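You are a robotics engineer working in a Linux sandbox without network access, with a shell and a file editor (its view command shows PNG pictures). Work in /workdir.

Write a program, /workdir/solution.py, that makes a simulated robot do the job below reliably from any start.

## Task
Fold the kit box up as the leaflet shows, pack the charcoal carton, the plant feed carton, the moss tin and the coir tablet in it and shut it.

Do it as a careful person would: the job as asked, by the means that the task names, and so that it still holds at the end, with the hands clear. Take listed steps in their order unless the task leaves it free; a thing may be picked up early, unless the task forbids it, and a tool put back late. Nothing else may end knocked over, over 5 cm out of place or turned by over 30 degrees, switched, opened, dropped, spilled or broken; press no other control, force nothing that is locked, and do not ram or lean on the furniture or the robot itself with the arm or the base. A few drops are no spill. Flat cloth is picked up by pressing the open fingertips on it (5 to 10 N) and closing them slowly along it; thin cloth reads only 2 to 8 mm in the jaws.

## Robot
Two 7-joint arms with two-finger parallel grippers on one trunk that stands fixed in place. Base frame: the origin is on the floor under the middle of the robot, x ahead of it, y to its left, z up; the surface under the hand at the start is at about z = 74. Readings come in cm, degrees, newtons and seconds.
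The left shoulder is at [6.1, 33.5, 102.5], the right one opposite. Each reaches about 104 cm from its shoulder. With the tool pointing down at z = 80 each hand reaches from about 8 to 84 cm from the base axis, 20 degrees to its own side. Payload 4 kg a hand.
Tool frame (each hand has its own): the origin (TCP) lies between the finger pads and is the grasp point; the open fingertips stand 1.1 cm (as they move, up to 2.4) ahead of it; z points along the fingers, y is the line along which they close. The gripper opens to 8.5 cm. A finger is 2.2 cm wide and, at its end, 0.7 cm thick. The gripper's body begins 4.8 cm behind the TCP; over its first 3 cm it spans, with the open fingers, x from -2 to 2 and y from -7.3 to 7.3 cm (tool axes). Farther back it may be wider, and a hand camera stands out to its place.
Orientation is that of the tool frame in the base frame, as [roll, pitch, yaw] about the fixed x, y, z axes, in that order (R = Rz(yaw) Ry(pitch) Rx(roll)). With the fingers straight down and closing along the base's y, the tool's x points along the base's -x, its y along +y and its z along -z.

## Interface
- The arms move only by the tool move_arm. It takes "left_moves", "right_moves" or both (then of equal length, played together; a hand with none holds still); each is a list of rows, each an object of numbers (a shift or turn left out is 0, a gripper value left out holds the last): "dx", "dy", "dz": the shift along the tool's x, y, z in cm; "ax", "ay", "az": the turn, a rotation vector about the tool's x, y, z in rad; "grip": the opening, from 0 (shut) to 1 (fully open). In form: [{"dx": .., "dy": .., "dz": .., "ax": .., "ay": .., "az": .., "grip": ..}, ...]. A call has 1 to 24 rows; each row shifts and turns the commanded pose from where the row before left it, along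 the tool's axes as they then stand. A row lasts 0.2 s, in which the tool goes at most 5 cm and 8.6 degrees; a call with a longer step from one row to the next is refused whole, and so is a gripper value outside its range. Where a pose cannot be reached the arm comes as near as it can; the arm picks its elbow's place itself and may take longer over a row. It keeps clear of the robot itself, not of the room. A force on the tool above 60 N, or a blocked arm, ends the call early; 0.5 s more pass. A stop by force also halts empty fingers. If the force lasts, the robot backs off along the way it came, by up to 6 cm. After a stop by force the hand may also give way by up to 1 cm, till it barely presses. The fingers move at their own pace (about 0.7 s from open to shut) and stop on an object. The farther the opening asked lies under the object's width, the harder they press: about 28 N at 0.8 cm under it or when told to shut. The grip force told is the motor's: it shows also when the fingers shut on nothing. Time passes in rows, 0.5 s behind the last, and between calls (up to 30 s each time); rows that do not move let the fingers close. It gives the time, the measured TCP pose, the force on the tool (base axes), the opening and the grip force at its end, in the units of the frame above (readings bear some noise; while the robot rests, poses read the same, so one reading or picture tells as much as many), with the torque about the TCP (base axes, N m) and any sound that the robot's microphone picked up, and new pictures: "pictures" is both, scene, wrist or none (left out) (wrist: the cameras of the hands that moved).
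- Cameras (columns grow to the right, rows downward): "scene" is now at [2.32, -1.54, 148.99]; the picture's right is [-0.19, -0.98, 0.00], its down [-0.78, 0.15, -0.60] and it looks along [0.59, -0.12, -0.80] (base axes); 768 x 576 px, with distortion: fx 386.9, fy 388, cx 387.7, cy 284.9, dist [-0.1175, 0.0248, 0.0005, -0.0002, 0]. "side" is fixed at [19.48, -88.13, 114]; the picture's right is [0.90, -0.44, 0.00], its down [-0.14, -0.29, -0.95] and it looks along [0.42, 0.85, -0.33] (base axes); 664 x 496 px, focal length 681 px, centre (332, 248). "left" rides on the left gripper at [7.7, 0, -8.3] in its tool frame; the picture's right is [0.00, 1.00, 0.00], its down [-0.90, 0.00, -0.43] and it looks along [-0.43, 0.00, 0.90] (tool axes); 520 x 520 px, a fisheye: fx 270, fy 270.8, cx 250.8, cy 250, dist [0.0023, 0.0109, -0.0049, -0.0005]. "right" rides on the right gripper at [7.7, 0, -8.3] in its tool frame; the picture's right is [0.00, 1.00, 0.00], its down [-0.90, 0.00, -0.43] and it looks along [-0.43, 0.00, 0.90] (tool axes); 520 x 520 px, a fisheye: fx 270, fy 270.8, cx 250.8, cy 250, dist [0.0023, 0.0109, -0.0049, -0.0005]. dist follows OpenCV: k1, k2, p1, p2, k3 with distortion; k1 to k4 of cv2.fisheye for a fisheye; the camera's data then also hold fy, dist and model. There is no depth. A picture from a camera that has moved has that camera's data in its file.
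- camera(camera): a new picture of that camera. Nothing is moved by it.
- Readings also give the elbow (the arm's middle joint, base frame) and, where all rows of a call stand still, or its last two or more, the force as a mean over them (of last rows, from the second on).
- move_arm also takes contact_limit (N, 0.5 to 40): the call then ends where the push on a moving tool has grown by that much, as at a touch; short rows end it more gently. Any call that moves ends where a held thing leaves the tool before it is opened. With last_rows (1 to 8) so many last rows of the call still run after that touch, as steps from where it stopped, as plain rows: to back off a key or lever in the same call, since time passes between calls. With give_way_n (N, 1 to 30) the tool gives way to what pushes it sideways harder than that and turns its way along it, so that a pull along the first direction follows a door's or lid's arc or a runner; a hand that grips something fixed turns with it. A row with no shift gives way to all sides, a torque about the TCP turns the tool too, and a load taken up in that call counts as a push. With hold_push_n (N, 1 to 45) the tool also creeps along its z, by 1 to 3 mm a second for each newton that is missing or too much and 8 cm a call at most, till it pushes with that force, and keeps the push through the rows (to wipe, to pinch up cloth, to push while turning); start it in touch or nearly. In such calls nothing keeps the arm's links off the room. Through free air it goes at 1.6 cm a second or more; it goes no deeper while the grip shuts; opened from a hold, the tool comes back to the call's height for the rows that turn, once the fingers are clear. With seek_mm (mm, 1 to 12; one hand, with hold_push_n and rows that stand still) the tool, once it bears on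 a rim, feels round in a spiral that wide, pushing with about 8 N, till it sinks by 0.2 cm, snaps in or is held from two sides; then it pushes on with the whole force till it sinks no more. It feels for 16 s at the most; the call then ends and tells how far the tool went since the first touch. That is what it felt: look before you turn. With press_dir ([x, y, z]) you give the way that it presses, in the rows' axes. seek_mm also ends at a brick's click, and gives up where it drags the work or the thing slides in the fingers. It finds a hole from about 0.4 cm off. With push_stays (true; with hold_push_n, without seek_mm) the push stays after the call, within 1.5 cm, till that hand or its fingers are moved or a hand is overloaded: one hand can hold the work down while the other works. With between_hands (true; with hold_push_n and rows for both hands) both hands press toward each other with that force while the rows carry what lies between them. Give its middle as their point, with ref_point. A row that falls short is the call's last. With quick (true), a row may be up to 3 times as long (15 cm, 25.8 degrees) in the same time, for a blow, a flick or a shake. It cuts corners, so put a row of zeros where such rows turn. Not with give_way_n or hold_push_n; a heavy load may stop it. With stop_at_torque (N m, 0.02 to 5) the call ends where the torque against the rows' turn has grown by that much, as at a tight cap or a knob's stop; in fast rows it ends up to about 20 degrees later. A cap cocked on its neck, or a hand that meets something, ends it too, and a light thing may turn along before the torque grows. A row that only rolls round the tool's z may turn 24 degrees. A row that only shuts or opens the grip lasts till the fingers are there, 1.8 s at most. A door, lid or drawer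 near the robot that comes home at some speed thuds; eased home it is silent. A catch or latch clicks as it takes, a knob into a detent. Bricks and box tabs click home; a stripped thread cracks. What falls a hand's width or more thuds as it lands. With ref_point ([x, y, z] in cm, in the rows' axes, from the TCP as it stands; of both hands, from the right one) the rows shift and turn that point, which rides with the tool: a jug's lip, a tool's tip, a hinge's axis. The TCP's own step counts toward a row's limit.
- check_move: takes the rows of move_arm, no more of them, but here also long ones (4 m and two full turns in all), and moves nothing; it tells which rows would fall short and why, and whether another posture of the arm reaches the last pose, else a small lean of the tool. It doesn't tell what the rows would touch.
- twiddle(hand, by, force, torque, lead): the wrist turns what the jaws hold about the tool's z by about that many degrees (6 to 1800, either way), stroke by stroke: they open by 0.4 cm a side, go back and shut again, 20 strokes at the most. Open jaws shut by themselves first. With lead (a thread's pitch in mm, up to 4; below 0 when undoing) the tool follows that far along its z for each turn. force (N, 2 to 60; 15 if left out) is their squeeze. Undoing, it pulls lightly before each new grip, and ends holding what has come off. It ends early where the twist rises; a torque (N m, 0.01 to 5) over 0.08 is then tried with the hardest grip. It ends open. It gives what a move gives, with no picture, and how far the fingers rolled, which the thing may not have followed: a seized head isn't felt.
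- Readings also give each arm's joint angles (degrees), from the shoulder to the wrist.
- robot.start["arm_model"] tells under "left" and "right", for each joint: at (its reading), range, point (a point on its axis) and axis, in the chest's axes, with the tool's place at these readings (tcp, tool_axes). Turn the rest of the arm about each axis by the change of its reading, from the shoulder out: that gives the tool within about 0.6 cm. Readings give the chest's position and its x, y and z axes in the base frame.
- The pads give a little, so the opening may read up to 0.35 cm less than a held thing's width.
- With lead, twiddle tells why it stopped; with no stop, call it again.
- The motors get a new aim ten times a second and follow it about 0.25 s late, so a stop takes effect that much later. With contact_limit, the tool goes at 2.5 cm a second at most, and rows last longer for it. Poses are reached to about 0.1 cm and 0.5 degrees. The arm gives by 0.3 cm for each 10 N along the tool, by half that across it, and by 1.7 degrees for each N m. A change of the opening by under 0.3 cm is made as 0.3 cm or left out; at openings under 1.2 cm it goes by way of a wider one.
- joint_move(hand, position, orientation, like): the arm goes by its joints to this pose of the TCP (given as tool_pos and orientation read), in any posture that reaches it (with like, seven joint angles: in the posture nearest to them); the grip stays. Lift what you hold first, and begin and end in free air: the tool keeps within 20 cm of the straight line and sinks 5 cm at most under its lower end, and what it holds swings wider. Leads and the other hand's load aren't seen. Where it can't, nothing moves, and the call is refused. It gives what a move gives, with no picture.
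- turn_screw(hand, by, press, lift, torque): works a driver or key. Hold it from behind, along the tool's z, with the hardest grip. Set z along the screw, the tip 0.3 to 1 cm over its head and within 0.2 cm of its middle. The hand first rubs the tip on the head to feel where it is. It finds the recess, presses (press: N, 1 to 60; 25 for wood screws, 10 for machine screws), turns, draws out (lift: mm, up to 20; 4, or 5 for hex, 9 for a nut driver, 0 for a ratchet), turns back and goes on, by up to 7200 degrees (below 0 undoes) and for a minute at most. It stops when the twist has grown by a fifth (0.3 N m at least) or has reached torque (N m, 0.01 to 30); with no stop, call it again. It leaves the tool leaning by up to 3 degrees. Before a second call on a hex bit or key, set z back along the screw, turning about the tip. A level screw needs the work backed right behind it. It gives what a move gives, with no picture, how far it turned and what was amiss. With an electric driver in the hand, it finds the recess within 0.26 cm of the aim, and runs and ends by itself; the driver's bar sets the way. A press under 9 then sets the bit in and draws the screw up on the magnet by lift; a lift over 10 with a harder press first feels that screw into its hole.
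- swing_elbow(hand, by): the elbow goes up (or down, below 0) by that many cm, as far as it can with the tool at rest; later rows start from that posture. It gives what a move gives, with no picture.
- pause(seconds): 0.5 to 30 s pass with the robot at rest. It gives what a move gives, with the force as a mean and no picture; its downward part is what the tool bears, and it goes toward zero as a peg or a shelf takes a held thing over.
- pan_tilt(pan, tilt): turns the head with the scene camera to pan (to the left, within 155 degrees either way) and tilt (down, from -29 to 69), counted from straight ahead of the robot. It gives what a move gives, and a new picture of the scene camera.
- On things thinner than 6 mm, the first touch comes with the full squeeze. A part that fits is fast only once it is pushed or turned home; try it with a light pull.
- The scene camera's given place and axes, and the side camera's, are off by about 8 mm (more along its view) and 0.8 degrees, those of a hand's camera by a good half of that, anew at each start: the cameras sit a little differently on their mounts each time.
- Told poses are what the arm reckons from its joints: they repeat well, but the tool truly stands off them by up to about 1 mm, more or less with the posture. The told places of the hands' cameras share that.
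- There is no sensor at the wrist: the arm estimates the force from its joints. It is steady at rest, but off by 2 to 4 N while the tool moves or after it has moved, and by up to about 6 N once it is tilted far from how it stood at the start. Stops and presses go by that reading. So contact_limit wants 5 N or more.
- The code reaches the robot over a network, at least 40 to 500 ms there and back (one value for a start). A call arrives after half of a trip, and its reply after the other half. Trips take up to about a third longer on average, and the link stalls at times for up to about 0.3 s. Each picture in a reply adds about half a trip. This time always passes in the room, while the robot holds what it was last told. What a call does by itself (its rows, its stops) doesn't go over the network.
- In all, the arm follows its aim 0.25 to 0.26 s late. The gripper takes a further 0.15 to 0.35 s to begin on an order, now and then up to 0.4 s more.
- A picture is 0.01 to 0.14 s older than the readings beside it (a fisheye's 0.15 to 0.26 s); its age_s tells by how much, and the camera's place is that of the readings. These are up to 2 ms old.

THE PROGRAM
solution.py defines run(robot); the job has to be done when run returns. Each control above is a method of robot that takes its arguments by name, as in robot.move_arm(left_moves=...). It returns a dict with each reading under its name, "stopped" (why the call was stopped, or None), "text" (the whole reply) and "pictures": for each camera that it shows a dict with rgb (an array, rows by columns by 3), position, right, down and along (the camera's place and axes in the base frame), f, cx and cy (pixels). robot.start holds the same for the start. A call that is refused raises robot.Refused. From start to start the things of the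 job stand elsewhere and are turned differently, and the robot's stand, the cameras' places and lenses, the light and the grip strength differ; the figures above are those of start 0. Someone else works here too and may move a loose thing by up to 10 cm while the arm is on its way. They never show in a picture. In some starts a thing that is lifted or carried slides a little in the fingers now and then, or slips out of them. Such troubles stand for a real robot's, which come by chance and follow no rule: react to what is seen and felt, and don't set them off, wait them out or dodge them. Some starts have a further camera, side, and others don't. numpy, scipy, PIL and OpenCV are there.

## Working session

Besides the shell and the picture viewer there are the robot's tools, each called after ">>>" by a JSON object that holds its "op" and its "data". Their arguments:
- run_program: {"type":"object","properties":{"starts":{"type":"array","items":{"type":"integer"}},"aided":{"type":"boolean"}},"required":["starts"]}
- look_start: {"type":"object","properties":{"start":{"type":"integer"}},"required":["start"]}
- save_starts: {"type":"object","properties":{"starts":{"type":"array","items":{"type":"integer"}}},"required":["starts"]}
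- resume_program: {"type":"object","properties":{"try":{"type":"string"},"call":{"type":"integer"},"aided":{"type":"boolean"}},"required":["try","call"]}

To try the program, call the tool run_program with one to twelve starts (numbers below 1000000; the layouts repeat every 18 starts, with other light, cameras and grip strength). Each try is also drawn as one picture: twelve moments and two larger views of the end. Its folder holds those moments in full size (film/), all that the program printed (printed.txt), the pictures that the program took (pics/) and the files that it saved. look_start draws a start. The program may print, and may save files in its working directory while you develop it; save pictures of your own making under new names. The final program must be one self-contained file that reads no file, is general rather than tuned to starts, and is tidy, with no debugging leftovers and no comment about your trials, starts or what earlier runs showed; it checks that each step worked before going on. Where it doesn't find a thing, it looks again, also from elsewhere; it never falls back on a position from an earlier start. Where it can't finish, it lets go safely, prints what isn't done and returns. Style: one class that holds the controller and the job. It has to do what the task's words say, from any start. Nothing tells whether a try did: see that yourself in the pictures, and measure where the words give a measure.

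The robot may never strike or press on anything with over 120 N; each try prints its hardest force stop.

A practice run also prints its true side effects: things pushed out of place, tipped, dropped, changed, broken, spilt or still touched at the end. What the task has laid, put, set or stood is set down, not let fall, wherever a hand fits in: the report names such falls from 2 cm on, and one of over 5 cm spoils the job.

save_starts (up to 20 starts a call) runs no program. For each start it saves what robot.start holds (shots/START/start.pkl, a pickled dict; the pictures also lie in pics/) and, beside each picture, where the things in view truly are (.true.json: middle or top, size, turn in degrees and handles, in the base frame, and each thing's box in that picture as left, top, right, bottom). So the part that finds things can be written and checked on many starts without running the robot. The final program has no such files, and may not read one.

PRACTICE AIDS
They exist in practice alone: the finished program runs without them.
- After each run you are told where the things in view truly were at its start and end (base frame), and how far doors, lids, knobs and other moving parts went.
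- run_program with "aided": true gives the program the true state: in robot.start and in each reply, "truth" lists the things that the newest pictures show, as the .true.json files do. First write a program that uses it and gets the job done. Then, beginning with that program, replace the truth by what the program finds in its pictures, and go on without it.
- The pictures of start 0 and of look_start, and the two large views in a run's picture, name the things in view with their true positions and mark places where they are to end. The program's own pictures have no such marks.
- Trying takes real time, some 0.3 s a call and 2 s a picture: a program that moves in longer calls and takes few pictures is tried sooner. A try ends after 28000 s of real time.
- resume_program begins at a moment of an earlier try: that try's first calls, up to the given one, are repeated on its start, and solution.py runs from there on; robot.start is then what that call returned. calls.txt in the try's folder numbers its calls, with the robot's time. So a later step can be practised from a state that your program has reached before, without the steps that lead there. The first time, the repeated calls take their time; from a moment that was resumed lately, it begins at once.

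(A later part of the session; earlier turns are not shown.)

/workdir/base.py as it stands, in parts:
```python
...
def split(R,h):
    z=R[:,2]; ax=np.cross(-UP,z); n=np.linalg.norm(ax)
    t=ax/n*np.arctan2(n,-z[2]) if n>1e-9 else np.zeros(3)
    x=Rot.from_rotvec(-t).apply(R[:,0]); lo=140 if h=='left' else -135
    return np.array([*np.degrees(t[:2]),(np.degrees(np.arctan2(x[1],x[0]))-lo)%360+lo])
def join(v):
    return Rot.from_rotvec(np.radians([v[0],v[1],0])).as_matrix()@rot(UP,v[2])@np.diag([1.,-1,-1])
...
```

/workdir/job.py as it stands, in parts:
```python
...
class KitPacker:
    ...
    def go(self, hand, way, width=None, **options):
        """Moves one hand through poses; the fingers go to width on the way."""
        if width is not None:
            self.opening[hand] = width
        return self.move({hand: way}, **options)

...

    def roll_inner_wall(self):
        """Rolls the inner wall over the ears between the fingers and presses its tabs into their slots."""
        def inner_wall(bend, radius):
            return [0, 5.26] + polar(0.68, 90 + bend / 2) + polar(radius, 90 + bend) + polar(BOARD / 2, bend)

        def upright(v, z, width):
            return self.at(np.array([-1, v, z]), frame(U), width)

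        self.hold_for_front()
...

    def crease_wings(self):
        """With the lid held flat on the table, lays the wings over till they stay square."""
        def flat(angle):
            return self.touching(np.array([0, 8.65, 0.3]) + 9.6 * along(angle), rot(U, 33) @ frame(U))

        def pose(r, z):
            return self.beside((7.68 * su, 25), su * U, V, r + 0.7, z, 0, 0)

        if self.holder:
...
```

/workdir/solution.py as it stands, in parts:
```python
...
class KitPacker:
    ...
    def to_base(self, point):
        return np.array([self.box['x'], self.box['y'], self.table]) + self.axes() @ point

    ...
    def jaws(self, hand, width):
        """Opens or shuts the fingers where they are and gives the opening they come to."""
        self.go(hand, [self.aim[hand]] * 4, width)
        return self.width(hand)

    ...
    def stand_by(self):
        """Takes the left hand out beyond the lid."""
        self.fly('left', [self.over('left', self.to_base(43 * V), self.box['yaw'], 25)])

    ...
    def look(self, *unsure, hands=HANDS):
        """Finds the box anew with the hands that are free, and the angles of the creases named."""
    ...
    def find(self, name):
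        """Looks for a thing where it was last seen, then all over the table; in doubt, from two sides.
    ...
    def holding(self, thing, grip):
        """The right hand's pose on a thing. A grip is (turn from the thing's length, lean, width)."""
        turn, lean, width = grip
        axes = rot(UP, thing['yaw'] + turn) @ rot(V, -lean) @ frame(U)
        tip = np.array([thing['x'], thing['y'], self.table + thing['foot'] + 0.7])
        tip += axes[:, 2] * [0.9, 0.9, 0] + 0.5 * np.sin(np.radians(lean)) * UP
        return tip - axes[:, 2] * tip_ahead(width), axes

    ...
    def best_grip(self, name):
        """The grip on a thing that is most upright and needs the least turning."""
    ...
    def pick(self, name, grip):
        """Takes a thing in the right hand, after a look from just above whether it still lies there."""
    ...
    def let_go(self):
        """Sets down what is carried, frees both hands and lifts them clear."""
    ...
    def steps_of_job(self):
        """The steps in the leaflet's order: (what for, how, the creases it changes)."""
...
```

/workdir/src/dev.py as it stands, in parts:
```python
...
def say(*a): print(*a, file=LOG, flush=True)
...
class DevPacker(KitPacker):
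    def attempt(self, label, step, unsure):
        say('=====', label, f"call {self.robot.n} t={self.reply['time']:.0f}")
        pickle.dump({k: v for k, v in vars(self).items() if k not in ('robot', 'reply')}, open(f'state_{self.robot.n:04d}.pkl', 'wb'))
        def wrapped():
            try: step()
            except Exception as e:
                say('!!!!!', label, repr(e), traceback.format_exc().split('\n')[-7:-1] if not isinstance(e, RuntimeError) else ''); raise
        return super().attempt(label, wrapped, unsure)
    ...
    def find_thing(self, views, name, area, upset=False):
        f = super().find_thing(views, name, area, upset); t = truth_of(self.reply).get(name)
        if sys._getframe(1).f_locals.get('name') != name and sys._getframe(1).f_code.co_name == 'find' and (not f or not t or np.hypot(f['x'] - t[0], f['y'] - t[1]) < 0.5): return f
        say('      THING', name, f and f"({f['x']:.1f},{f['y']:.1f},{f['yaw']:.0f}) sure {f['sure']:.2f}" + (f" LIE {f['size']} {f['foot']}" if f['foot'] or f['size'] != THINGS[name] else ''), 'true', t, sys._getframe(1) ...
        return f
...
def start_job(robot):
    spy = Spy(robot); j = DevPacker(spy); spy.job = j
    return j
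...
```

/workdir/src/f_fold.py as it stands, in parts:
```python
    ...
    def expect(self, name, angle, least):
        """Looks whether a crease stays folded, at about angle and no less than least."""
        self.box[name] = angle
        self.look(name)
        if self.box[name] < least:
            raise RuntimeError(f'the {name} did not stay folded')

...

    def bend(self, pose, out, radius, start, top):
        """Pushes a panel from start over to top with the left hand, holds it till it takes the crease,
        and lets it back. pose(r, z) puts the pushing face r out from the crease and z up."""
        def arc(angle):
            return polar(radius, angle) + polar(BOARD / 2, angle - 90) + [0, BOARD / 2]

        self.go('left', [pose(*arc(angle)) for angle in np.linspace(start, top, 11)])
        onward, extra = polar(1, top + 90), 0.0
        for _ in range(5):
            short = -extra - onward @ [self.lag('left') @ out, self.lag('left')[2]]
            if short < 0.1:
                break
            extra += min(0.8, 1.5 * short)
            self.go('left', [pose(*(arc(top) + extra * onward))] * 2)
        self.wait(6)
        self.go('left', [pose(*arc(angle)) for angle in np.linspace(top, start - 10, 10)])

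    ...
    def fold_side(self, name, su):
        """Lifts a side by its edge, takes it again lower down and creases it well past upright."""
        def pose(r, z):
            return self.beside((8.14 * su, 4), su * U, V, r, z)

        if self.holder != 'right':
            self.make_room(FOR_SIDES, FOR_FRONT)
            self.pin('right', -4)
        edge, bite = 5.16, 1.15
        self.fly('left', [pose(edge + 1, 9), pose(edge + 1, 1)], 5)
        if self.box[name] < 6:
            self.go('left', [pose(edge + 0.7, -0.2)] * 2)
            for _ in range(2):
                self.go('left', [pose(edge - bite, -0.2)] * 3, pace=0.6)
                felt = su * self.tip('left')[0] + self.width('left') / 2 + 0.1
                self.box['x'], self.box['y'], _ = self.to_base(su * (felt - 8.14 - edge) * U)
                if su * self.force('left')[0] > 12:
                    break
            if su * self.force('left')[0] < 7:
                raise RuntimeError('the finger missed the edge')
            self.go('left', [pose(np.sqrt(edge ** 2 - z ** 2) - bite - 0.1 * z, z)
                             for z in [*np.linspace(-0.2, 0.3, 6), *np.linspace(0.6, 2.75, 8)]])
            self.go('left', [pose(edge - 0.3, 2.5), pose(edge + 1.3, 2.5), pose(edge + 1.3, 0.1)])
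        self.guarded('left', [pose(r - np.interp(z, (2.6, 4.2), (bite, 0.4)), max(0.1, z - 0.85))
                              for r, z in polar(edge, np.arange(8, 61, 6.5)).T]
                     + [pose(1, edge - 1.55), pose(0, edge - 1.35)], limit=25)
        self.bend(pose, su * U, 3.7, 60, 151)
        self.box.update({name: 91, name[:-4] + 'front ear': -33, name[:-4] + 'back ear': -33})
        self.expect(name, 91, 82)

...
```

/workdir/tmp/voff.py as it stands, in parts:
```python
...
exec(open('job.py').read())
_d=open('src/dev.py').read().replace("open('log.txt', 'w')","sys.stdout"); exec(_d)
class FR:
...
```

```bash
cd /workdir && export DROP='FBE|NBE'; ./lg3 032_start61 'roll the' 'roll_inner|seat' 40 | sed -E 's/\([0-9.,-]+\)//; s/Fl\[[^]]*\] //; s/roll_inner_wall//' | cut -c1-170; echo;  ./lg3 032_start44 'roll the' 'roll_inner|seat' 22 | sed -E 's/\([0-9.,-]+\)//; s/Fl\[[^]]*\] //; s/roll_inner_wall//' | cut -c1-170
```

```text
#167 seat_ears R[-0.08,-8.58,7.87] w8.2 e0.16 Fr[0,-1,1] |  FFE=82 FS=82 FW=45 NFE=84 NS=85
#168 seat_ears R[0.07,-8.61,6.31] w8.2 e0.13 Fr[0,-1,-2] |  FFE=82 FS=84 FW=44 NFE=83 NS=85
#169 seat_ears R[-0.01,-8.7,14.11] w8.2 e0.15 Fr[-1,-1,0] |  FFE=82 FS=84 FW=44 NFE=83 NS=85
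#170  R[-0.99,-22.02,2.96] w2.5 e0.04 Fr[-5,0,3] |  FFE=82 FS=84 FW=44 NFE=83 NS=85
#171  R[-0.97,-15.39,5.24] w2.5 e0.09 Fr[-4,-3,3] |  FFE=83 FS=84 FW=53 NFE=84 NS=85
#172  R[-0.86,-6.92,4.23] w5.7 e0.30 Fr[-4,-4,9] |  FFE=99 FS=82 FW=92 IW=25 NFE=102 NS=84 WT=54
#173  R[-0.84,-6.95,3.94] w5.2 e0.47 Fr[-5,-4,9] |  FFE=98 FS=83 FW=91 IW=41 NFE=100 NS=84 WT=52
#174  R[-0.79,-6.85,3.47] w4.4 e0.49 Fr[-2,-3,9] |  FFE=96 FS=84 FW=91 IW=64 NFE=96 NS=84 WT=46
#175  R[-0.84,-7.06,2.89] w3.5 e0.34 Fr[-4,-1,5] |  FFE=91 FS=85 FW=88 IW=77 NFE=91 NS=85 WT=52
#176  R[-0.85,-7.4,2.55] w2.7 e0.32 Fr[-1,0,4] |  FFE=89 FS=86 FW=88 IW=95 NFE=89 NS=86 WT=51
#177  R[-0.91,-7.63,2.27] w2.2 e0.35 Fr[2,-1,0] STOP1r the held thing left the |  FFE=90 FS=86 FW=89 IW=107 NFE=90 NS=86 WT=49
#178  R[-0.9,-7.69,2.27] w2.0 e0.30 Fr[3,1,2] |  FFE=90 FS=87 FW=89 IW=109 NFE=90 NS=87 WT=49
#179  R[-1.02,-7.46,2.34] w3.0 e0.05 Fr[-1,0,2] |  FFE=89 FS=87 FW=88 IW=102 NFE=89 NS=87 WT=45
#180  R[-0.97,-7.5,0.59] w3.0 e0.04 Fr[2,-4,-1] |  FFE=90 FS=87 FW=89 IW=109 NFE=90 NS=87 WT=48
#181  R[-0.99,-7.54,0.54] w2.4 e0.16 Fr[1,-1,-1] |  FFE=90 FS=87 FW=90 IW=114 NFE=90 NS=87 WT=47
#182  R[-1.05,-7.84,0.53] w1.7 e0.15 Fr[0,0,-2] |  FFE=90 FS=87 FW=90 IW=121 NFE=90 NS=87 WT=49
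#183  R[-1.11,-8.11,0.55] w1.1 e0.22 Fr[-2,2,0] |  FFE=90 FS=88 FW=90 IW=121 NFE=90 NS=88 WT=55
#184  R[-1.11,-8.23,0.53] w0.9 e0.12 Fr[-3,0,-1] |  FFE=90 FS=88 FW=90 IW=121 NFE=90 NS=88 WT=59
#185  R[-1.02,-8.1,0.56] w3.1 e0.21 Fr[1,0,0] |  FFE=90 FS=88 FW=90 IW=114 NFE=90 NS=88 WT=50
#186  R[-1.02,-8.25,7.92] w3.0 e0.10 Fr[0,-2,0] |  FFE=85 FS=88 FW=52 IW=71 NFE=86 NS=88 WT=31
#187  R[-0.97,-8.2,5.75] w0.0 e0.05 Fr[0,0,2] |  FFE=84 FS=87 FW=46 IW=84 NFE=85 NS=88 WT=35
#188  R[-0.97,-8.15,5.66] w0.0 e0.07 Fr[1,0,5] |  FFE=85 FS=88 FW=46 IW=85 NFE=85 NS=88 WT=35
#189  R[-0.98,-8.02,5.39] w0.0 e0.30 Fr[-1,0,10] |  FFE=87 FS=90 FW=47 IW=88 NFE=87 NS=90 WT=35
#190  R[-0.97,-8.02,5.35] w0.0 e0.04 Fr[-3,-2,17] |  FFE=88 FS=90 FW=47 IW=88 NFE=88 NS=90 WT=35
#191  R[-0.99,-7.96,5.3] w0.0 e0.08 Fr[-6,-4,24] |  FFE=92 FS=90 FW=48 IW=88 NFE=92 NS=90 WT=35
#192  R[-1.01,-8.22,9.73] w0.0 e1.59 Fr[-1,-1,-1] |  FFE=85 FS=88 FW=48 IW=71 NFE=85 NS=88 WT=31

#132 seat_ears R[-0.09,-8.58,8.05] w8.2 e0.09 Fr[1,1,2] |  FFE=84 FS=85 FW=44 NFE=85 NS=83
#133 seat_ears R[0.06,-8.54,6.19] w8.2 e0.09 Fr[0,0,2] |  FFE=84 FS=88 FW=41 NFE=84 NS=84
#134 seat_ears R[0.05,-8.57,13.9] w8.2 e0.13 Fr[-1,0,0] |  FFE=84 FS=88 FW=41 NFE=84 NS=84
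#135  R[-0.9,-22.0,2.81] w2.5 e0.16 Fr[-3,-2,1] |  FFE=84 FS=88 FW=41 NFE=84 NS=84
#136  R[-1.06,-15.26,5.35] w2.5 e0.11 Fr[0,-2,0] |  FFE=86 FS=88 FW=54 NFE=84 NS=84
#137  R[-1.04,-6.91,4.15] w5.6 e0.22 Fr[-3,-5,6] |  FFE=92 FS=88 FW=91 IW=13 NFE=98 NS=85 WT=67
#138  R[-1.0,-6.86,3.62] w5.0 e0.16 Fr[-1,-2,4] |  FFE=93 FS=89 FW=91 IW=10 NFE=96 NS=88 WT=83
#139  R[-1.02,-6.79,3.22] w4.4 e0.27 Fr[-1,0,4] |  FFE=90 FS=90 FW=89 IW=11 NFE=91 NS=90 WT=96
#140  R[-1.02,-7.03,2.96] w3.7 e0.36 Fr[-1,-2,3] STOP1r the held thing left the |  FFE=90 FS=90 FW=88 IW=25 NFE=90 NS=90 WT=97
#141  R[-1.02,-7.04,2.96] w3.7 e0.36 Fr[-2,0,3] STOP1r the held thing left the |  FFE=90 FS=90 FW=88 IW=25 NFE=90 NS=90 WT=97
#142  R[-1.02,-7.05,2.94] w3.6 e0.35 Fr[-3,0,4] STOP1r the held thing left the |  FFE=90 FS=90 FW=88 IW=25 NFE=90 NS=90 WT=97
#143  R[-1.01,-7.11,2.79] w3.6 e0.19 Fr[-3,1,7] |  FFE=90 FS=90 FW=88 IW=28 NFE=90 NS=90 WT=97
#144  R[-0.97,-7.37,2.43] w2.8 e0.20 Fr[-2,3,6] |  FFE=90 FS=90 FW=88 IW=44 NFE=90 NS=90 WT=97
#145  R[-0.95,-7.8,2.25] w2.0 e0.20 Fr[-2,0,1] STOP1r the held thing left the |  FFE=90 FS=90 FW=89 IW=62 NFE=90 NS=90 WT=97
#146  R[-0.94,-7.81,2.25] w2.0 e0.19 Fr[-1,1,4] |  FFE=90 FS=90 FW=89 IW=62 NFE=90 NS=90 WT=97
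#147  R[-0.88,-7.53,2.41] w3.0 e0.16 Fr[0,0,5] |  FFE=90 FS=90 FW=88 IW=50 NFE=90 NS=90 WT=96
#148  R[-0.89,-7.62,0.81] w3.1 e0.28 Fr[1,-3,7] |  FFE=90 FS=90 FW=89 IW=61 NFE=90 NS=90 WT=97
#149  R[-0.89,-7.52,0.7] w2.5 e0.25 Fr[1,3,3] |  FFE=90 FS=90 FW=89 IW=65 NFE=90 NS=90 WT=95
#150  R[-0.91,-7.72,0.77] w2.0 e0.36 Fr[2,3,5] |  FFE=90 FS=90 FW=89 IW=84 NFE=90 NS=90 WT=83
#151  R[-0.89,-8.08,0.79] w1.4 e0.37 Fr[1,3,6] |  FFE=90 FS=90 FW=89 IW=103 NFE=90 NS=90 WT=71
#152  R[-0.9,-8.3,0.79] w0.9 e0.31 Fr[0,1,6] |  FFE=90 FS=90 FW=90 IW=109 NFE=90 NS=90 WT=72
#153  R[-0.96,-8.32,0.5] w3.0 e0.04 Fr[-1,1,1] |  FFE=90 FS=90 FW=90 IW=101 NFE=90 NS=90 WT=78
```

```bash
cd /workdir && cat > tmp/tr.py <<'EOF'
import sys,re,glob
def calls(d):
    out=[];sec=''
    for l in open(d+'/log.txt'):
        if l.startswith('====='): sec=l[6:].split(' call')[0]
        elif l.startswith('#'): out.append({'sec':sec,'l':l,'fn':l.split()[2].split(':')[0],'n':int(l.split()[0][1:]),'t':{}})
        elif l.startswith('      true') and out: out[-1]['t']={k:int(v) for k,v in re.findall(r'(\w+)=(-?\d+)',l)}
        elif l.startswith('!!!!!') and out: out[-1]['err']=l.strip()
    return out
if __name__=='__main__':
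  for d in sorted(sum([glob.glob('runs/'+a+'_start*') for a in sys.argv[1:]],[])):
    C=calls(d); s=d[5:].replace('_start','/')
    for k,sec in (('NS','fold the near side'),('FS','fold the far side')):
        v=[c['t'][k] for c in C if c['sec']==sec and k in c['t']]
        s+=f' {k} {max(v)}>{v[-1]}' if v else ''
    R=[c for c in C if c['sec']=='roll the inner wall']
    for i,c in enumerate(R):
        if c['fn']=='seat_ears' and R[i-1]['fn']!='seat_ears':
            g=lambda c,*ks:','.join(str(c['t'].get(k,0)) for k in ks)
            s+=f" | {g(c,'NS','FS')}>{g(R[i+2],'NS','FS')} E{g(R[i+2],'NFE','FFE')} WT{g(R[i+5],'WT')} E{g(R[i+5],'NFE','FFE')}"
            if s.count('|')>1: break
    print(s, [c['err'].split("('")[1][4:20] for c in R if 'err' in c][:2])
EOF
python3 tmp/tr.py 031 032; grep -n 'self.bend(pose, su' runs/031_start43/solution.py 2>/dev/null; ls runs/031_start43 | grep -v look_ | grep -v state_
```

```text
031/36 NS 158>93 FS 158>93 | 86,85>88,88 E85,85 WT75 E90,90 | 90,90>90,90 E90,90 WT70 E90,90 ['right hand misse']
031/37 NS 158>93 FS 160>94 | 86,86>91,90 E87,86 WT0 E92,92 | 90,88>91,90 E88,87 WT82 E90,90 ['inner wall jams ']
031/38 NS 158>94 FS 159>94 | 86,87>91,89 E87,85 WT-2 E90,90 | 90,88>92,90 E88,87 WT72 E90,90 ['inner wall jams ']
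031/39 NS 158>93 FS 158>93 | 86,86>90,90 E86,86 WT83 E90,90 []
031/40 NS 159>94 FS 159>94 | 86,87>90,89 E86,85 WT0 E89,89 | 88,88>90,89 E87,86 WT83 E90,90 ['inner wall jams ']
031/41 NS 158>93 FS 159>93 | 86,85>89,90 E85,85 WT7 E88,88 | 87,88>90,90 E87,87 WT82 E90,90 ['inner wall jams ']
031/43 NS 158>93 FS 160>94 | 86,86>90,88 E86,83 WT0 E90,90 | 88,86>89,88 E86,85 WT80 E90,90 ['inner wall jams ']
031/46 NS 159>93 FS 160>94 | 86,86>90,89 E86,86 WT85 E90,90 []
031/48 NS 158>93 FS 160>94 | 84,86>88,88 E85,85 WT76 E90,90 []
031/49 NS 158>93 FS 159>94 | 86,86>89,88 E85,84 WT75 E90,91 []
031/52 NS 158>93 FS 159>94 | 85,86>90,89 E86,85 WT76 E90,90 []
031/81 NS 158>93 FS 159>93 | 86,86>92,92 E88,88 WT-3 E90,90 | 92,91>92,92 E88,88 WT71 E90,90 ['inner wall jams ']
032/24 NS 151>88 FS 151>88 | 83,83>85,86 E82,85 WT63 E98,99 []
032/32 NS 148>87 FS 148>87 | 84,82>86,85 E83,83 WT61 E100,99 | 85,85>87,88 E84,85 WT47 E89,89 ['inner wall jams ', 'front wall did n']
032/44 NS 148>87 FS 158>92 | 83,85>84,88 E84,84 WT67 E98,92 []
032/47 NS 152>88 FS 151>88 | 83,83>85,87 E83,84 WT65 E98,98 []
032/51 NS 150>88 FS 151>88 | 84,83>84,84 E82,86 WT56 E99,102 | 88,89>88,89 E85,86 WT32 E88,88 ['front wall did n', 'front wall did n']
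032/56 NS 152>89 FS 158>93 | 84,84>84,88 E85,85 WT68 E96,90 []
032/61 NS 148>87 FS 148>87 | 85,82>85,84 E83,82 WT54 E102,99 | 88,88>88,88 E84,84 WT31 E89,89 ['front wall did n', 'front wall did n']
032/70 NS 151>88 FS 148>87 | 83,83>85,88 E82,85 WT67 E97,95 []
970:        self.bend(pose, su * U, 3.7, 60, 154)
1169:                self.bend(pose, su * U, 3.4, 80, 158)
calls.txt
film
film.png
log.txt
pics
printed.txt
solution.py
```

```bash
cd /workdir && diff <(sed -n '/def bend/,/def fold_side/p' runs/031_start43/solution.py) <(sed -n '/def bend/,/def fold_side/p' solution.py); grep -ho "{'[NF]S': [-0-9]*}" runs/03[12]_*/log.txt | sort | uniq -c | tr '\n' ' '; echo; export DROP='FBE|FFE|NBE|NFE'; for s in 032_start61 032_start24 031_start43; do ./lg3 $s 'fold the near side' 'bend' 4 | sed -E 's/\([0-9.,-]+\)//; s/Fr\[[^]]*\] //' | cut -c1-150; done;  ./lg3 032_start44 'fold the far side' 'bend' 5 | sed -E 's/\([0-9.,-]+\)//; s/Fr\[[^]]*\] //' | cut -c1-150; grep -h -B6 'crease the wings Runt' runs/032_start{24,70}/log.txt | grep -E 'SEEN|true' | cut -c1-220
```

```text
      4 {'FS': -1}       1 {'FS': -2}       7 {'FS': 0}       8 {'FS': 1}       1 {'NS': -1}       1 {'NS': -3}       1 {'NS': 0}       1 {'NS': 1}      17 {'NS': 2}       3 {'NS': 3}       1 {'NS': 4} 
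#18 bend L[-2.49,3.94,2.83] w5.2 e0.52 Fl[-4,-1,11] |  NS=138
#19 bend L[-2.16,3.93,2.41] w5.3 e0.75 Fl[-2,0,14] |  NS=146
#20 bend Fl[-1,-1,12] |  NS=148
#21 bend L[-8.1,4.02,3.13] w5.0 e0.05 Fl[1,-1,1] |  NS=87
#24 bend L[-2.53,3.9,2.9] w5.1 e0.62 Fl[-5,-1,9] |  NS=138
#25 bend L[-2.17,3.9,2.5] w5.1 e0.92 Fl[-9,1,17] |  NS=145
#26 bend Fl[-5,0,11] |  NS=151
#27 bend L[-8.11,4.01,3.22] w5.0 e0.12 Fl[0,0,0] |  NS=88
#17 bend L[-2.48,3.91,2.78] w5.1 e0.68 Fl[-6,-1,13] |  NS=140
#18 bend L[-2.17,3.92,2.38] w5.2 e0.98 Fl[-9,2,20] |  NS=147
#19 bend L[-2.01,3.9,2.13] w5.1 e0.96 Fl[-9,1,18] |  NS=151
#20 bend Fl[-4,-1,10] |  NS=158
#38 bend L[2.82,3.95,2.89] w5.1 e0.69 Fl[2,-1,8] |  FS=136 NS=87
#39 bend L[2.67,3.94,2.61] w5.2 e1.15 Fl[5,0,11] |  FS=140 NS=87
#40 bend L[2.65,3.94,2.33] w5.3 e1.45 Fl[7,-1,15] |  FS=145 NS=87
#41 bend L[2.55,3.94,2.2] w5.2 e1.51 Fl[7,-1,15] |  FS=147 NS=87
#42 bend Fl[4,-1,10] |  FS=158 NS=87
      true (51.40,14.70,3.0) BW=30 FBE=84 FS=90 FW=80 NBE=84 NS=89 NW=90 WT=91
      true (51.40,14.70,3.0) BW=30 FW=80 FW=89 IW=88 NBE=84 NFE=90 NW=90 WT=91
      true (51.40,14.70,3.0) BW=30 FW=80 FW=89 IW=88 NBE=84 NFE=90 NW=90 WT=91
      SEEN 0.95 (51.49,14.58,2.8) BW=29 FBE=85 FFE=90 FS=90 FW=82 FW=90 IW=90 NBE=84 NFE=90 NS=90 NW=94 WT=90 err [(0.1), (-0.1), (-0.2)] {'BW': -1, 'NW': 4, 'FW': 2} 0.4s
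      true (48.60,15.70,-1.0) BW=31 FBE=84 FS=90 FW=93 NBE=84 NS=90 NW=80 WT=88
      true (48.60,15.70,-1.0) BW=31 FW=93 FW=89 IW=91 NBE=84 NFE=90 NW=80 WT=88
      true (48.60,15.70,-1.0) BW=31 FW=93 FW=89 IW=91 NBE=84 NFE=90 NW=80 WT=88
      SEEN 0.97 (48.76,15.62,-0.6) BW=30 FBE=86 FFE=90 FS=90 FW=94 FW=90 IW=90 NBE=84 NFE=90 NS=90 NW=83 WT=90 err [(0.2), (-0.1), (0.4)] {'BW': 0, 'NW': 2, 'FW': 1} 0.4s
```

```bash
cd /workdir && export DROP='FBE|FFE|NBE|NFE|FS|NS|WT|IW'; ./lg3 032_start70 'crease the wings' 'bend|crease' 30 | sed -E 's/\([0-9.,-]+\)//; s/Fr\[[^]]*\] //; s/crease_wings//' | cut -c1-130 | sed -n '5,26p'; echo; ./lg3 032_start24 'crease the wings' 'bend|crease' 30 | sed -E 's/\([0-9.,-]+\)//; s/Fr\[[^]]*\] //; s/crease_wings//' | cut -c1-130 | sed -n '15,24p'
```

```text
#250  Fl[-1,0,1] R[-0.04,18.25,0.82] w0.0 e0.05 |  tilt28 BW=30 FW=56 NW=56
#252  L[-13.05,24.95,6.06] w0.0 e0.10 Fl[-1,1,1] |  tilt30 BW=30 FW=56 NW=56
#253  L[-12.98,25.0,2.6] w0.0 e0.01 Fl[0,0,1] |  tilt30 BW=30 FW=56 NW=56
#254  L[-10.46,25.01,3.16] w0.0 e0.18 Fl[-4,0,4] |  tilt30 BW=30 FW=56 NW=74
#255 bend L[-5.3,24.94,1.68] w0.0 e0.15 Fl[-3,0,3] |  tilt30 BW=30 FW=56 NW=155
#256 bend L[-5.2,24.94,1.49] w0.0 e0.16 Fl[-4,0,3] |  tilt30 BW=30 FW=56 NW=158
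#257 bend Fl[-3,0,3] |  tilt30 BW=30 FW=56 NW=158
#258 bend L[-9.57,24.97,3.7] w0.0 e0.42 Fl[-1,0,11] |  tilt30 BW=30 FW=56 NW=82
#259  L[-10.34,25.07,9.98] w0.0 e0.09 Fl[-1,0,1] |  tilt30 BW=30 FW=56 NW=80
#260  L[13.11,24.95,6.01] w0.0 e0.13 Fl[-1,0,1] |  tilt30 BW=30 FW=56 NW=80
#261  L[12.89,24.98,2.62] w0.0 e0.09 Fl[-1,0,2] |  tilt30 BW=30 FW=56 NW=80
#262  L[10.5,24.99,3.3] w0.0 e0.31 Fl[2,0,3] |  tilt30 BW=30 FW=65 NW=80
#263 bend L[5.23,25.0,1.75] w0.0 e0.22 Fl[1,-1,5] |  tilt30 BW=30 FW=151 NW=80
#264 bend L[5.09,25.0,1.48] w0.0 e0.22 Fl[0,1,4] |  tilt30 BW=30 FW=156 NW=80
#265 bend Fl[0,1,4] |  tilt30 BW=30 FW=157 NW=80
#266 bend L[9.56,24.99,3.25] w0.0 e0.12 Fl[-2,0,0] |  tilt30 BW=30 FW=93 NW=80
#267  L[10.29,25.02,10.02] w0.0 e0.11 Fl[-1,0,0] |  tilt30 BW=30 FW=93 NW=80
#269  Fl[-1,0,1] R[-0.48,9.69,7.3] w0.0 e2.89 |  BW=31 FW=93 NW=80
!!!!! crease the wings RuntimeError('a wing did not stay square') 

#229  L[10.66,25.06,3.35] w0.0 e0.44 Fl[3,0,3] |  tilt29 BW=29 FW=67 NW=90
#230 bend L[5.32,25.1,1.78] w0.0 e0.26 Fl[0,-1,4] |  tilt29 BW=29 FW=152 NW=90
#231 bend L[5.15,25.11,1.37] w0.0 e0.20 Fl[0,0,3] |  tilt29 BW=29 FW=159 NW=90
#232 bend Fl[0,0,2] |  tilt29 BW=29 FW=160 NW=90
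#233 bend L[9.84,25.07,3.64] w0.0 e0.40 Fl[-1,1,5] |  tilt29 BW=29 FW=79 NW=90
#234  L[10.4,25.09,10.08] w0.0 e0.11 Fl[0,1,0] |  tilt29 BW=29 FW=80 NW=90
#236  Fl[0,1,-1] R[-0.49,9.66,6.99] w0.0 e3.19 |  BW=30 FW=80 NW=90
!!!!! crease the wings RuntimeError('a wing did not stay square') 
```

```bash
cd /workdir && python3 - <<'EOF'
def sub(f,a,b,n=1):
    s=open(f).read(); assert s.count(a)>=1,(f,a); open(f,'w').write(s.replace(a,b) if n==0 else s.replace(a,b,n))
sub('src/f_fold.py','''    def bend(self, pose, out, radius, start, top):
        """Pushes a panel from start over to top with the left hand, holds it till it takes the crease,
        and lets it back. pose(r, z)''','''    def bend(self, pose, out, radius, start, top, end):
        """Pushes a panel from start over to top with the left hand, holds it till it takes the crease,
        and lets it back to end. pose(r, z)''')
sub('src/f_fold.py','np.linspace(top, start - 10, 10)','np.linspace(top, end, 10)')
sub('src/f_fold.py','3.7, 60, 151)','3.7, 60, 154, 50)')
sub('src/f_fold.py',"self.box.update({name: 91, name[:-4] + 'front ear': -33, name[:-4] + 'back ear': -33})","self.box.update({name[:-4] + 'front ear': -33, name[:-4] + 'back ear': -33})")
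sub('src/f_fold.py',"self.expect(name, 91, 82)","self.expect(name, 93, 89)")
sub('src/g_lid.py',"""3.4, 80, 158)
                self.go('left', [pose(2, 10)])""","""3.4, 80, 158, 102)
                self.go('left', [pose(-0.3, 5.5), pose(0, 10)])""")
EOF
python3 - <<'EOF'
import sys; sys.path.insert(0,'/workdir/tmp')
from tr import *
import os; os.chdir('/workdir')
for d in sorted(glob.glob('runs/032_*')):
    C=calls(d); L=open(d+'/log.txt').read()
    fw=[c['t'].get('FW',0) for c in C if c['sec']=='start the front wall']
    ears=[(c['t'].get('NFE'),c['t'].get('FFE')) for c in C if c['sec']=='fold the far side'][-1]
    print(d[-7:],'FW max',max(fw),'rest',fw[-1],re.findall(r"\{'FW': (-?\d+)\}",L)[:2],'ears',ears,'glances',sum(c['fn']=='glance' for c in C)//2,'finds',len(re.findall(r'THING.* find\n',L)), 'sure',sorted(re.findall(r'sure (0\.\d+).* find\n',L))[:3])
EOF
grep -h THING runs/032_*/log.txt | grep -E 'None|LIE' | cut -c1-150 | head
```

```text
start24 FW max 40 rest 19 ['0', '1'] ears (-20, -19) glances 16 finds 22 sure ['0.53', '0.54', '0.55']
start32 FW max 39 rest 19 ['0', '1'] ears (-14, -15) glances 0 finds 0 sure []
start44 FW max 40 rest 19 ['0', '1'] ears (-15, -34) glances 13 finds 17 sure ['0.65', '0.67', '0.71']
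start47 FW max 40 rest 19 ['0', '1'] ears (-21, -19) glances 12 finds 16 sure ['0.51', '0.52', '0.53']
start51 FW max 40 rest 19 ['0', '2'] ears (-18, -19) glances 0 finds 0 sure []
start56 FW max 40 rest 19 ['0', '1'] ears (-23, -38) glances 14 finds 18 sure ['0.59', '0.59', '0.65']
start61 FW max 39 rest 19 ['0', '1'] ears (-15, -14) glances 2 finds 2 sure ['0.88', '0.92']
start70 FW max 40 rest 19 ['-1', '1'] ears (-20, -14) glances 13 finds 17 sure ['0.62', '0.65', '0.67']
      THING coir tablet None true (80.4, -14.5, 74.9, -86.0, 0) map_table
      THING coir tablet None true (80.4, -14.5, 74.9, -86.0, 0) find
      THING coir tablet None true (80.4, -14.5, 74.9, -86.0, 0) find
      THING charcoal carton None true (66.0, -18.9, 75.0, -90.0, 0) pick
      THING charcoal carton None true (43.1, -11.0, 75.0, -93.0, 0) pick
      THING charcoal carton None true (64.8, -8.3, 75.0, 76.0, 0) pick
```

```bash
cd /workdir && grep -h THING runs/032_start{24,47,56}/log.txt | grep -E 'sure 0\.[56].* find' | cut -c1-150 | head -20; grep -h -E 'THING coir|glance' runs/032_start24/log.txt | sed -n '/THING coir tablet None.*find/,$p' | cut -c1-130 | head -14
```

```text
      THING moss tin (41.9,-17.2,0) sure 0.53 true (42.4, -16.9, 75.0, -54.0, 0) find
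      THING charcoal carton (42.4,13.7,94) sure 0.54 true (48.1, 10.7, 75.3, 93.0, 0) find
      THING plant feed carton (55.2,17.1,91) sure 0.69 true (55.0, 17.3, 75.3, -87.0, 0) find
      THING charcoal carton (46.4,12.8,3) sure 0.55 true (48.0, 10.7, 75.3, 93.0, 0) find
      THING moss tin (47.9,17.9,0) sure 0.65 true (48.3, 17.6, 75.3, -21.0, 0) find
      THING plant feed carton (55.2,17.0,91) sure 0.69 true (55.1, 17.2, 75.3, -87.0, 0) find
      THING moss tin (47.9,17.9,0) sure 0.65 true (48.3, 17.6, 75.3, -21.0, 0) find
      THING moss tin (49.7,-28.2,0) sure 0.53 true (49.8, -27.7, 75.0, 14.0, 0) find
      THING charcoal carton (49.9,7.4,-2) sure 0.51 true (48.8, 4.2, 75.3, 91.0, 0) find
      THING charcoal carton (47.5,4.8,0) sure 0.52 true (48.7, 4.2, 75.3, 91.0, 0) find
      THING charcoal carton (44.2,13.8,92) sure 0.59 true (44.7, 12.1, 75.3, -90.0, 0) find
      THING charcoal carton (43.7,11.8,1) sure 0.65 true (44.9, 12.1, 75.3, -90.0, 0) find
      THING moss tin (45.0,19.8,0) sure 0.59 true (45.5, 19.1, 75.3, 14.0, 0) find
      THING coir tablet None true (80.4, -14.5, 74.9, -86.0, 0) find
#346 799s glance:793<find:806 Fl[0,0,-1] R[-12.07,-38.25,19.58] w0.0 e0.04 j6=59 Fr[0,1,0]
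#347 800s glance:794<find:806 Fl[0,0,-1] R[-12.05,-38.24,19.58] w0.0 e0.03 j6=59 Fr[0,0,0]
      THING coir tablet None true (80.4, -14.5, 74.9, -86.0, 0) find
#348 803s glance:793<find:803 Fl[0,0,0] R[12.52,-29.68,19.62] w0.0 e0.14 j6=83 Fr[-1,-1,1]
#349 804s glance:794<find:803 Fl[-1,0,0] R[12.47,-29.65,19.58] w0.0 e0.07 j6=83 Fr[-1,-1,0]
      THING coir tablet (80.4,-14.5,0) sure 0.88 true (80.4, -14.5, 74.9, -86.0, 0) find
      THING coir tablet (80.4,-14.5,0) sure 0.88 true (80.4, -14.5, 74.9, -86.0, 0) pick
#363 835s glance:793<find:803 Fl[0,-1,0] R[-2.96,-3.22,19.69] w0.0 e0.13 j6=82 Fr[-1,-1,0]
#364 837s glance:794<find:803 Fl[0,0,0] R[-2.98,-3.11,19.57] w0.0 e0.17 j6=82 Fr[-1,-1,0]
      THING coir tablet (54.9,10.4,0) sure 0.88 true (54.9, 10.4, 75.2, -24.0, 0) find
#368 842s glance:793<find:803 Fl[-1,0,0] R[-9.38,-2.54,19.56] w0.0 e0.07 j6=75 Fr[0,-1,0]
#369 844s glance:794<find:803 Fl[-1,0,0] R[-9.45,-2.48,19.58] w0.0 e0.08 j6=75 Fr[0,-1,0]
#373 850s glance:793<find:803 Fl[-1,-1,0] R[-3.23,2.12,19.44] w0.0 e0.18 j6=88 Fr[-1,0,0]
```

```bash
cd /workdir && python3 - <<'EOF'
def sub(f,a,b,n=1):
    s=open(f).read(); assert s.count(a)>=1,(f,a); open(f,'w').write(s.replace(a,b) if n==0 else s.replace(a,b,n))
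sub('src/dev.py',"""        if sys._getframe(1).f_locals.get('name') != name and sys._getframe(1).f_code.co_name == 'find' and (not f or not t or np.hypot(f['x'] - t[0], f['y'] - t[1]) < 0.5): return f
""","""        if sys._getframe(1).f_locals.get('name') != name and sys._getframe(1).f_code.co_name == 'find' and (not f or not t or f['sure'] <= 0.75 or np.hypot(f['x'] - t[0], f['y'] - t[1]) < 0.5): return f
""")
EOF
cat > mkres <<'EOF'
#!/usr/bin/env python3
# mkres RUN_START CALL body.py : builds solution.py that restores the job's state of that call and runs body(j)
import sys,pickle,zlib,base64,os
d,n,body=sys.argv[1],int(sys.argv[2]),sys.argv[3]
blob=base64.b64encode(zlib.compress(open(f'/workdir/runs/{d}/state_{n:04d}.pkl','rb').read())).decode()
open('/workdir/tmp/x1.py','w').write(f'''
import zlib, base64
STATE = pickle.loads(zlib.decompress(base64.b64decode("{blob}")))
{open(body).read()}
def run(robot):
    j = start_job(robot); vars(j).update(STATE); body(j)
''')
os.system('/workdir/build tmp/x1.py')
EOF
chmod +x mkres; cat > tmp/drop.py <<'EOF'
def drop(j, name, u, v, foot, roll):
    say('===== DROP', name, u, v, foot, roll)
    j.stand_by(); j.look(hands=['right']); j.find(name); grip = j.best_grip(name); j.pick(name, grip)
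    x, y, _ = j.to_base(np.array([u, v, 0]))
    goal = {**j.things[name], 'x': x, 'y': y, 'yaw': j.box['yaw'] + roll - grip[0], 'foot': 6.6}
    j.go('right', [j.holding({**j.things[name], 'foot': 6.6}, grip), j.holding(goal, grip), j.holding({**goal, 'foot': foot}, grip)], pace=3)
    j.jaws('right', grip[2] + 1); j.let_go()
    j.attempt('pack ' + name, partial(j.pack, name), [])
def body(j):
    for d in DROPS: drop(j, *d)
    for s in j.steps_of_job()[-5:]: j.attempt(*s)
EOF
(echo "DROPS=[('coir tablet',5.6,-5.2,5.6,90),('charcoal carton',-2,-6.6,6.6,90),('moss tin',-7,2,6.6,90),('plant feed carton',2,-9.6,6.6,90)]"; cat tmp/drop.py) > tmp/b.py; grep '===== pack the ch' runs/032_start44/log.txt
```

```text
===== pack the charcoal carton call 254 t=560
```

```bash
cd /workdir && ./mkres 032_start44 254 tmp/b.py && echo ok
```

```text
ok
```

>>> {"op": "resume_program", "data": {"try": "032_start44", "call": 254, "aided": true}}

```text
start 44: the program crashed; ended at 813 s after 138 calls; force stops 0; side effects: kit box is still touched; kit box inner is still touched; kit box lid is still touched; kit box right side is still touched; picture: runs/033_start44/film.png
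truly, at the start (base frame, cm): kit box middle [57.3, 3.0, 74.1], turned -24.0 degrees; charcoal carton middle [66.0, -18.9, 75.0], turned -90.0 degrees; kit box inside top [57.4, 3.2, 74.3], turned -24.0 degrees; plant feed carton middle [74.2, -13.3, 75.0], turned -171.0 degrees; moss tin middle [73.0, -24.6, 75.0], turned -87.0 degrees; coir tablet middle [78.1, 0.6, 74.9], turned 73.0 degrees; kit box inner wall middle [50.4, -12.5, 74.1], turned to -0.0 degrees (shut 90.0, open 0.0); kit box left back ear middle [52.1, 17.6, 74.1], turned to 0.0 degrees (shut 90.0, open 0.0); kit box wall top middle [51.5, -9.9, 74.1], turned to -0.0 degrees (shut 90.0, open 0.0); kit box left side middle [47.5, 7.4, 74.1], turned to -0.0 degrees (shut 90.0, open 0.0); kit box back wall middle [61.9, 13.3, 74.1], turned to -0.0 degrees (shut 90.0, open 0.0); kit box front wall middle [52.7, -7.2, 74.1], turned to -0.0 degrees (shut 90.0, open 0.0); kit box right front ear middle [62.5, -11.6, 74.1], turned to -0.0 degrees (shut 90.0, open 0.0); kit box left lid wing middle [57.5, 27.3, 74.1], turned to 0.0 degrees (shut 90.0, open 0.0); kit box lid middle [66.3, 23.0, 74.1], turned to 0.0 degrees (shut 90.0, open 0.0); kit box left front ear middle [42.9, -2.9, 74.1], turned to -0.0 degrees (shut 90.0, open 0.0)
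truly, at the end (base frame, cm): kit box middle [7.8, 17.7, 88.1], turned -114.0 degrees; charcoal carton middle [66.0, -18.9, 75.0], turned -90.0 degrees; kit box inside top [8.0, 17.6, 88.0], turned -114.0 degrees; plant feed carton middle [74.2, -13.3, 75.0], turned -171.0 degrees; moss tin middle [73.0, -24.6, 75.0], turned -87.0 degrees; coir tablet middle [11.4, 19.0, 80.4], turned -103.0 degrees; kit box right front ear middle [8.0, 16.9, 98.3], turned to 89.6 degrees (shut 90.0, open 0.0); kit box right side middle [7.3, 10.3, 92.4], turned to 89.4 degrees (shut 90.0, open 0.0); kit box inner wall middle [9.8, 21.0, 95.5], turned to 86.1 degrees (shut 90.0, open 0.0); kit box front wall middle [9.8, 21.3, 96.2], turned to 89.5 degrees (shut 90.0, open 0.0); kit box wall top middle [12.2, 20.4, 96.4], turned to 93.1 degrees (shut 90.0, open 0.0); kit box left front ear middle [11.7, 25.4, 93.5], turned to 89.6 degrees (shut 90.0, open 0.0); kit box right back ear middle [8.7, 8.3, 83.8], turned to 86.4 degrees (shut 90.0, open 0.0); kit box left side middle [13.2, 23.6, 85.0], turned to 89.5 degrees (shut 90.0, open 0.0); kit box back wall middle [10.1, 11.9, 79.5], turned to 47.3 degrees (shut 90.0, open 0.0); kit box left back ear middle [12.6, 17.0, 78.9], turned to 86.5 degrees (shut 90.0, open 0.0)
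truly, parts that move: kit box inner wall turns from 90 (shut) to 0 (open) degrees: -0 at the start, -0 to 108.7 on the way, 86.1 at the end; kit box left back ear turns from 90 (shut) to 0 (open) degrees: 0 at the start, -34.1 to 145.5 on the way, 86.5 at the end; kit box wall top turns from 90 (shut) to 0 (open) degrees: -0 at the start, -0 to 97.4 on the way, 93.1 at the end; kit box left side turns from 90 (shut) to 0 (open) degrees: -0 at the start, -0 to 148.3 on the way, 89.5 at the end; kit box back wall turns from 90 (shut) to 0 (open) degrees: -0 at the start, -0.3 to 60 on the way, 47.3 at the end; kit box front wall turns from 90 (shut) to 0 (open) degrees: -0 at the start, -0 to 90.6 on the way, 89.5 at the end; kit box right front ear turns from 90 (shut) to 0 (open) degrees: -0 at the start, -68.4 to 144.7 on the way, 89.6 at the end; kit box left lid wing turns from 90 (shut) to 0 (open) degrees: 0 at the start, -0.5 to 154 on the way, 90.5 at the end
pack coir tablet: the coir tablet does not lie in the box
pack coir tablet: the box is not where or how it should be
pack coir tablet: the box is not where or how it should be
pack coir tablet: the box is not where or how it should be
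pack coir tablet: the box is not where or how it should be
pack coir tablet: a pose is out of reach
Traceback (most recent call last):
  File "solution.py", line 1632, in run
    j = start_job(robot); vars(j).update(STATE); body(j)
                                                 ~~~~^^^
  File "solution.py", line 1628, in body
    for d in DROPS: drop(j, *d)
                    ~~~~^^^^^^^
  File "solution.py", line 1621, in drop
    j.stand_by(); j.look(hands=['right']); j.find(name); grip = j.best_grip(name); j.pick(name, grip)
                  ~~~~~~^^^^^^^^^^^^^^^^^
  File "solution.py", line 783, in look
    self.withdraw(hands)
    ~~~~~~~~~~~~~^^^^^^^
  File "solution.py", line 721, in withdraw
    self.move({hand: [goals[hand]] for hand in hands}, pace=4.5)
    ~~~~~~~~~^^^^^^^^^^^^^^^^^^^^^^^^^^^^^^^^^^^^^^^^^^^^^^^^^^^
  File "solution.py", line 274, in move
    raise RuntimeError(stop or 'a pose is out of reach')
RuntimeError: a pose is out of reach
```

```bash
cd /workdir && ./lg 033_start44 'pack coir' 420 150 | grep -E 'nudge|THING|SEEN|!!!!|carry|pick' | sed -E 's/Fl\[[^]]*\] //; s/ j6=[0-9]+//; s/(BW|FBE|FFE|FLAP|FS|FW|IW|NBE|NFE|NS|NW|WT)=-?[0-9]+ //g; s/ e[0-9.]+//' | cut -c1-130 | head -60
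```

```text
      SEEN 0.94 (56.94,8.49,0.4) err [(0.1), (-0.2), (0.4)] {} 0.0
      THING coir tablet (62.5,3.2,0) sure 0.85 true (62.4, 3.2, 75.2, 97.0, 0) find
#23 596s pick R[5.63,-5.26,7.22] w6.1 Fr[0,-1,2]
#24 597s pick R[5.59,-5.28,7.12] w6.1 Fr[-1,-1,1]
      THING coir tablet (62.5,2.9,0) sure 0.76 true (62.4, 3.2, 75.2, 97.0, 0) pick
#25 598s pick R[5.56,-5.45,3.91] w6.1 Fr[0,0,2]
#26 600s pick R[5.53,-5.48,0.9] w6.1 Fr[-2,0,1]
#27 606s pick R[5.52,-5.49,0.65] w4.6 Fr[0,-1,5]
#28 607s carry R[5.5,-5.42,7.17] w4.6 Fr[0,1,0]
#29 610s carry R[3.09,-3.6,7.19] w4.6 Fr[0,1,2]
#30 613s carry R[3.27,-3.65,0.97] w4.6 Fr[1,-2,2]
      SEEN 0.38 (54.46,10.27,0.5) err [(0.4), (-0.1), (0.5)] {} 0.
      SEEN 0.96 (54.23,10.29,0.9) err [(0.1), (-0.1), (0.9)] {} 0.
      THING coir tablet (60.1,5.0,0) sure 0.79 true (60.0, 5.1, 75.2, 99.0, 0) find
#38 627s pick R[5.83,-5.36,7.13] w6.0 Fr[0,0,0]
#39 628s pick R[5.78,-5.39,7.09] w6.0 Fr[0,0,0]
      THING coir tablet (60.0,4.8,0) sure 0.65 true (60.0, 5.1, 75.2, 99.0, 0) pick
#40 629s pick R[5.73,-5.39,3.98] w6.0 Fr[-1,0,1]
#41 631s pick R[5.72,-5.41,0.91] w6.0 Fr[0,-1,3]
#42 637s pick R[5.73,-5.35,0.78] w4.6 Fr[-1,-1,5]
#43 638s carry R[5.67,-5.37,7.23] w4.6 Fr[-1,-1,1]
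#44 641s carry R[3.1,-3.52,7.32] w4.6 Fr[-1,0,0]
#45 645s carry R[3.25,-3.66,0.94] w4.6 Fr[0,-1,2]
      SEEN 0.31 (53.97,11.87,0.6) err [(2.6), (-0.1), (0.6)] {} 0.
      SEEN 0.93 (51.49,11.88,1.1) err [(0.1), (-0.1), (1.1)] {} 0.
      THING coir tablet (57.3,6.6,0) sure 0.76 true (57.3, 6.6, 75.2, 100.0, 0) find
#53 659s pick R[5.73,-5.33,6.98] w6.0 Fr[0,0,1]
#54 659s pick R[5.75,-5.33,7.0] w6.0 Fr[0,0,1]
      THING coir tablet (57.3,6.4,0) sure 0.62 true (57.3, 6.6, 75.2, 100.0, 0) pick
#55 661s pick R[5.72,-5.37,4.02] w6.0 Fr[0,0,1]
#56 662s pick R[5.82,-5.34,0.99] w6.0 Fr[-1,0,2]
#57 668s pick R[5.81,-5.32,0.72] w4.6 Fr[-2,0,3]
#58 670s carry R[5.76,-5.33,7.26] w4.6 Fr[1,1,2]
#59 673s carry R[3.31,-3.53,7.32] w4.6 Fr[1,-1,0]
#60 676s carry R[3.13,-3.58,0.95] w4.6 Fr[1,1,2]
      SEEN 0.31 (49.77,13.50,1.2) err [(1.3), (-0.1), (0.2)] {} 0.
      SEEN 0.90 (48.55,13.49,2.0) err [(0.1), (-0.1), (1.0)] {} 0.
      THING coir tablet (54.5,8.3,0) sure 0.79 true (54.4, 8.3, 75.2, 100.0, 0) find
#68 690s pick R[5.75,-5.42,7.09] w6.0 Fr[-1,0,0]
#69 691s pick R[5.73,-5.39,7.04] w6.0 Fr[-1,-1,0]
      THING coir tablet (54.4,8.1,0) sure 0.79 true (54.4, 8.3, 75.2, 100.0, 0) pick
#70 692s pick R[5.74,-5.27,3.94] w6.0 Fr[-2,-1,2]
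#71 694s pick R[5.73,-5.34,0.94] w6.0 Fr[0,0,1]
#72 700s pick R[5.71,-5.35,0.64] w4.6 Fr[0,1,2]
#73 701s carry R[5.73,-5.34,7.22] w4.6 Fr[0,-2,1]
#74 704s carry R[3.16,-3.58,7.27] w4.6 Fr[-1,0,0]
#75 707s carry R[3.11,-3.55,0.9] w4.6 Fr[0,0,1]
      SEEN 0.31 (46.27,15.18,2.0) err [(0.7), (-0.1), (-0.0)] {} 0
      SEEN 0.91 (45.60,15.17,2.8) err [(-0.0), (-0.1), (0.8)] {} 0
      THING coir tablet (51.6,9.9,0) sure 0.74 true (51.6, 10.0, 75.2, 101.0, 0) find
      THING coir tablet (51.6,10.0,0) sure 0.66 true (51.6, 10.0, 75.2, 101.0, 0) find
#85 724s pick R[5.82,-5.47,6.92] w6.0 Fr[0,-1,3]
#86 725s pick R[5.79,-5.52,6.91] w6.0 Fr[0,0,3]
      THING coir tablet (51.6,9.8,0) sure 0.74 true (51.6, 10.0, 75.2, 101.0, 0) pick
#87 726s pick R[5.7,-5.51,4.0] w6.0 Fr[1,1,1]
#88 728s pick R[5.7,-5.47,0.94] w6.0 Fr[1,0,4]
#89 734s pick R[5.67,-5.47,0.79] w4.6 Fr[-1,0,4]
#90 735s carry R[5.66,-5.48,7.27] w4.6 Fr[-1,0,-2]
#91 738s carry R[3.18,-3.67,7.32] w4.6 Fr[0,-1,1]
#92 741s carry R[3.18,-3.47,1.02] w4.6 Fr[-1,1,1]
```

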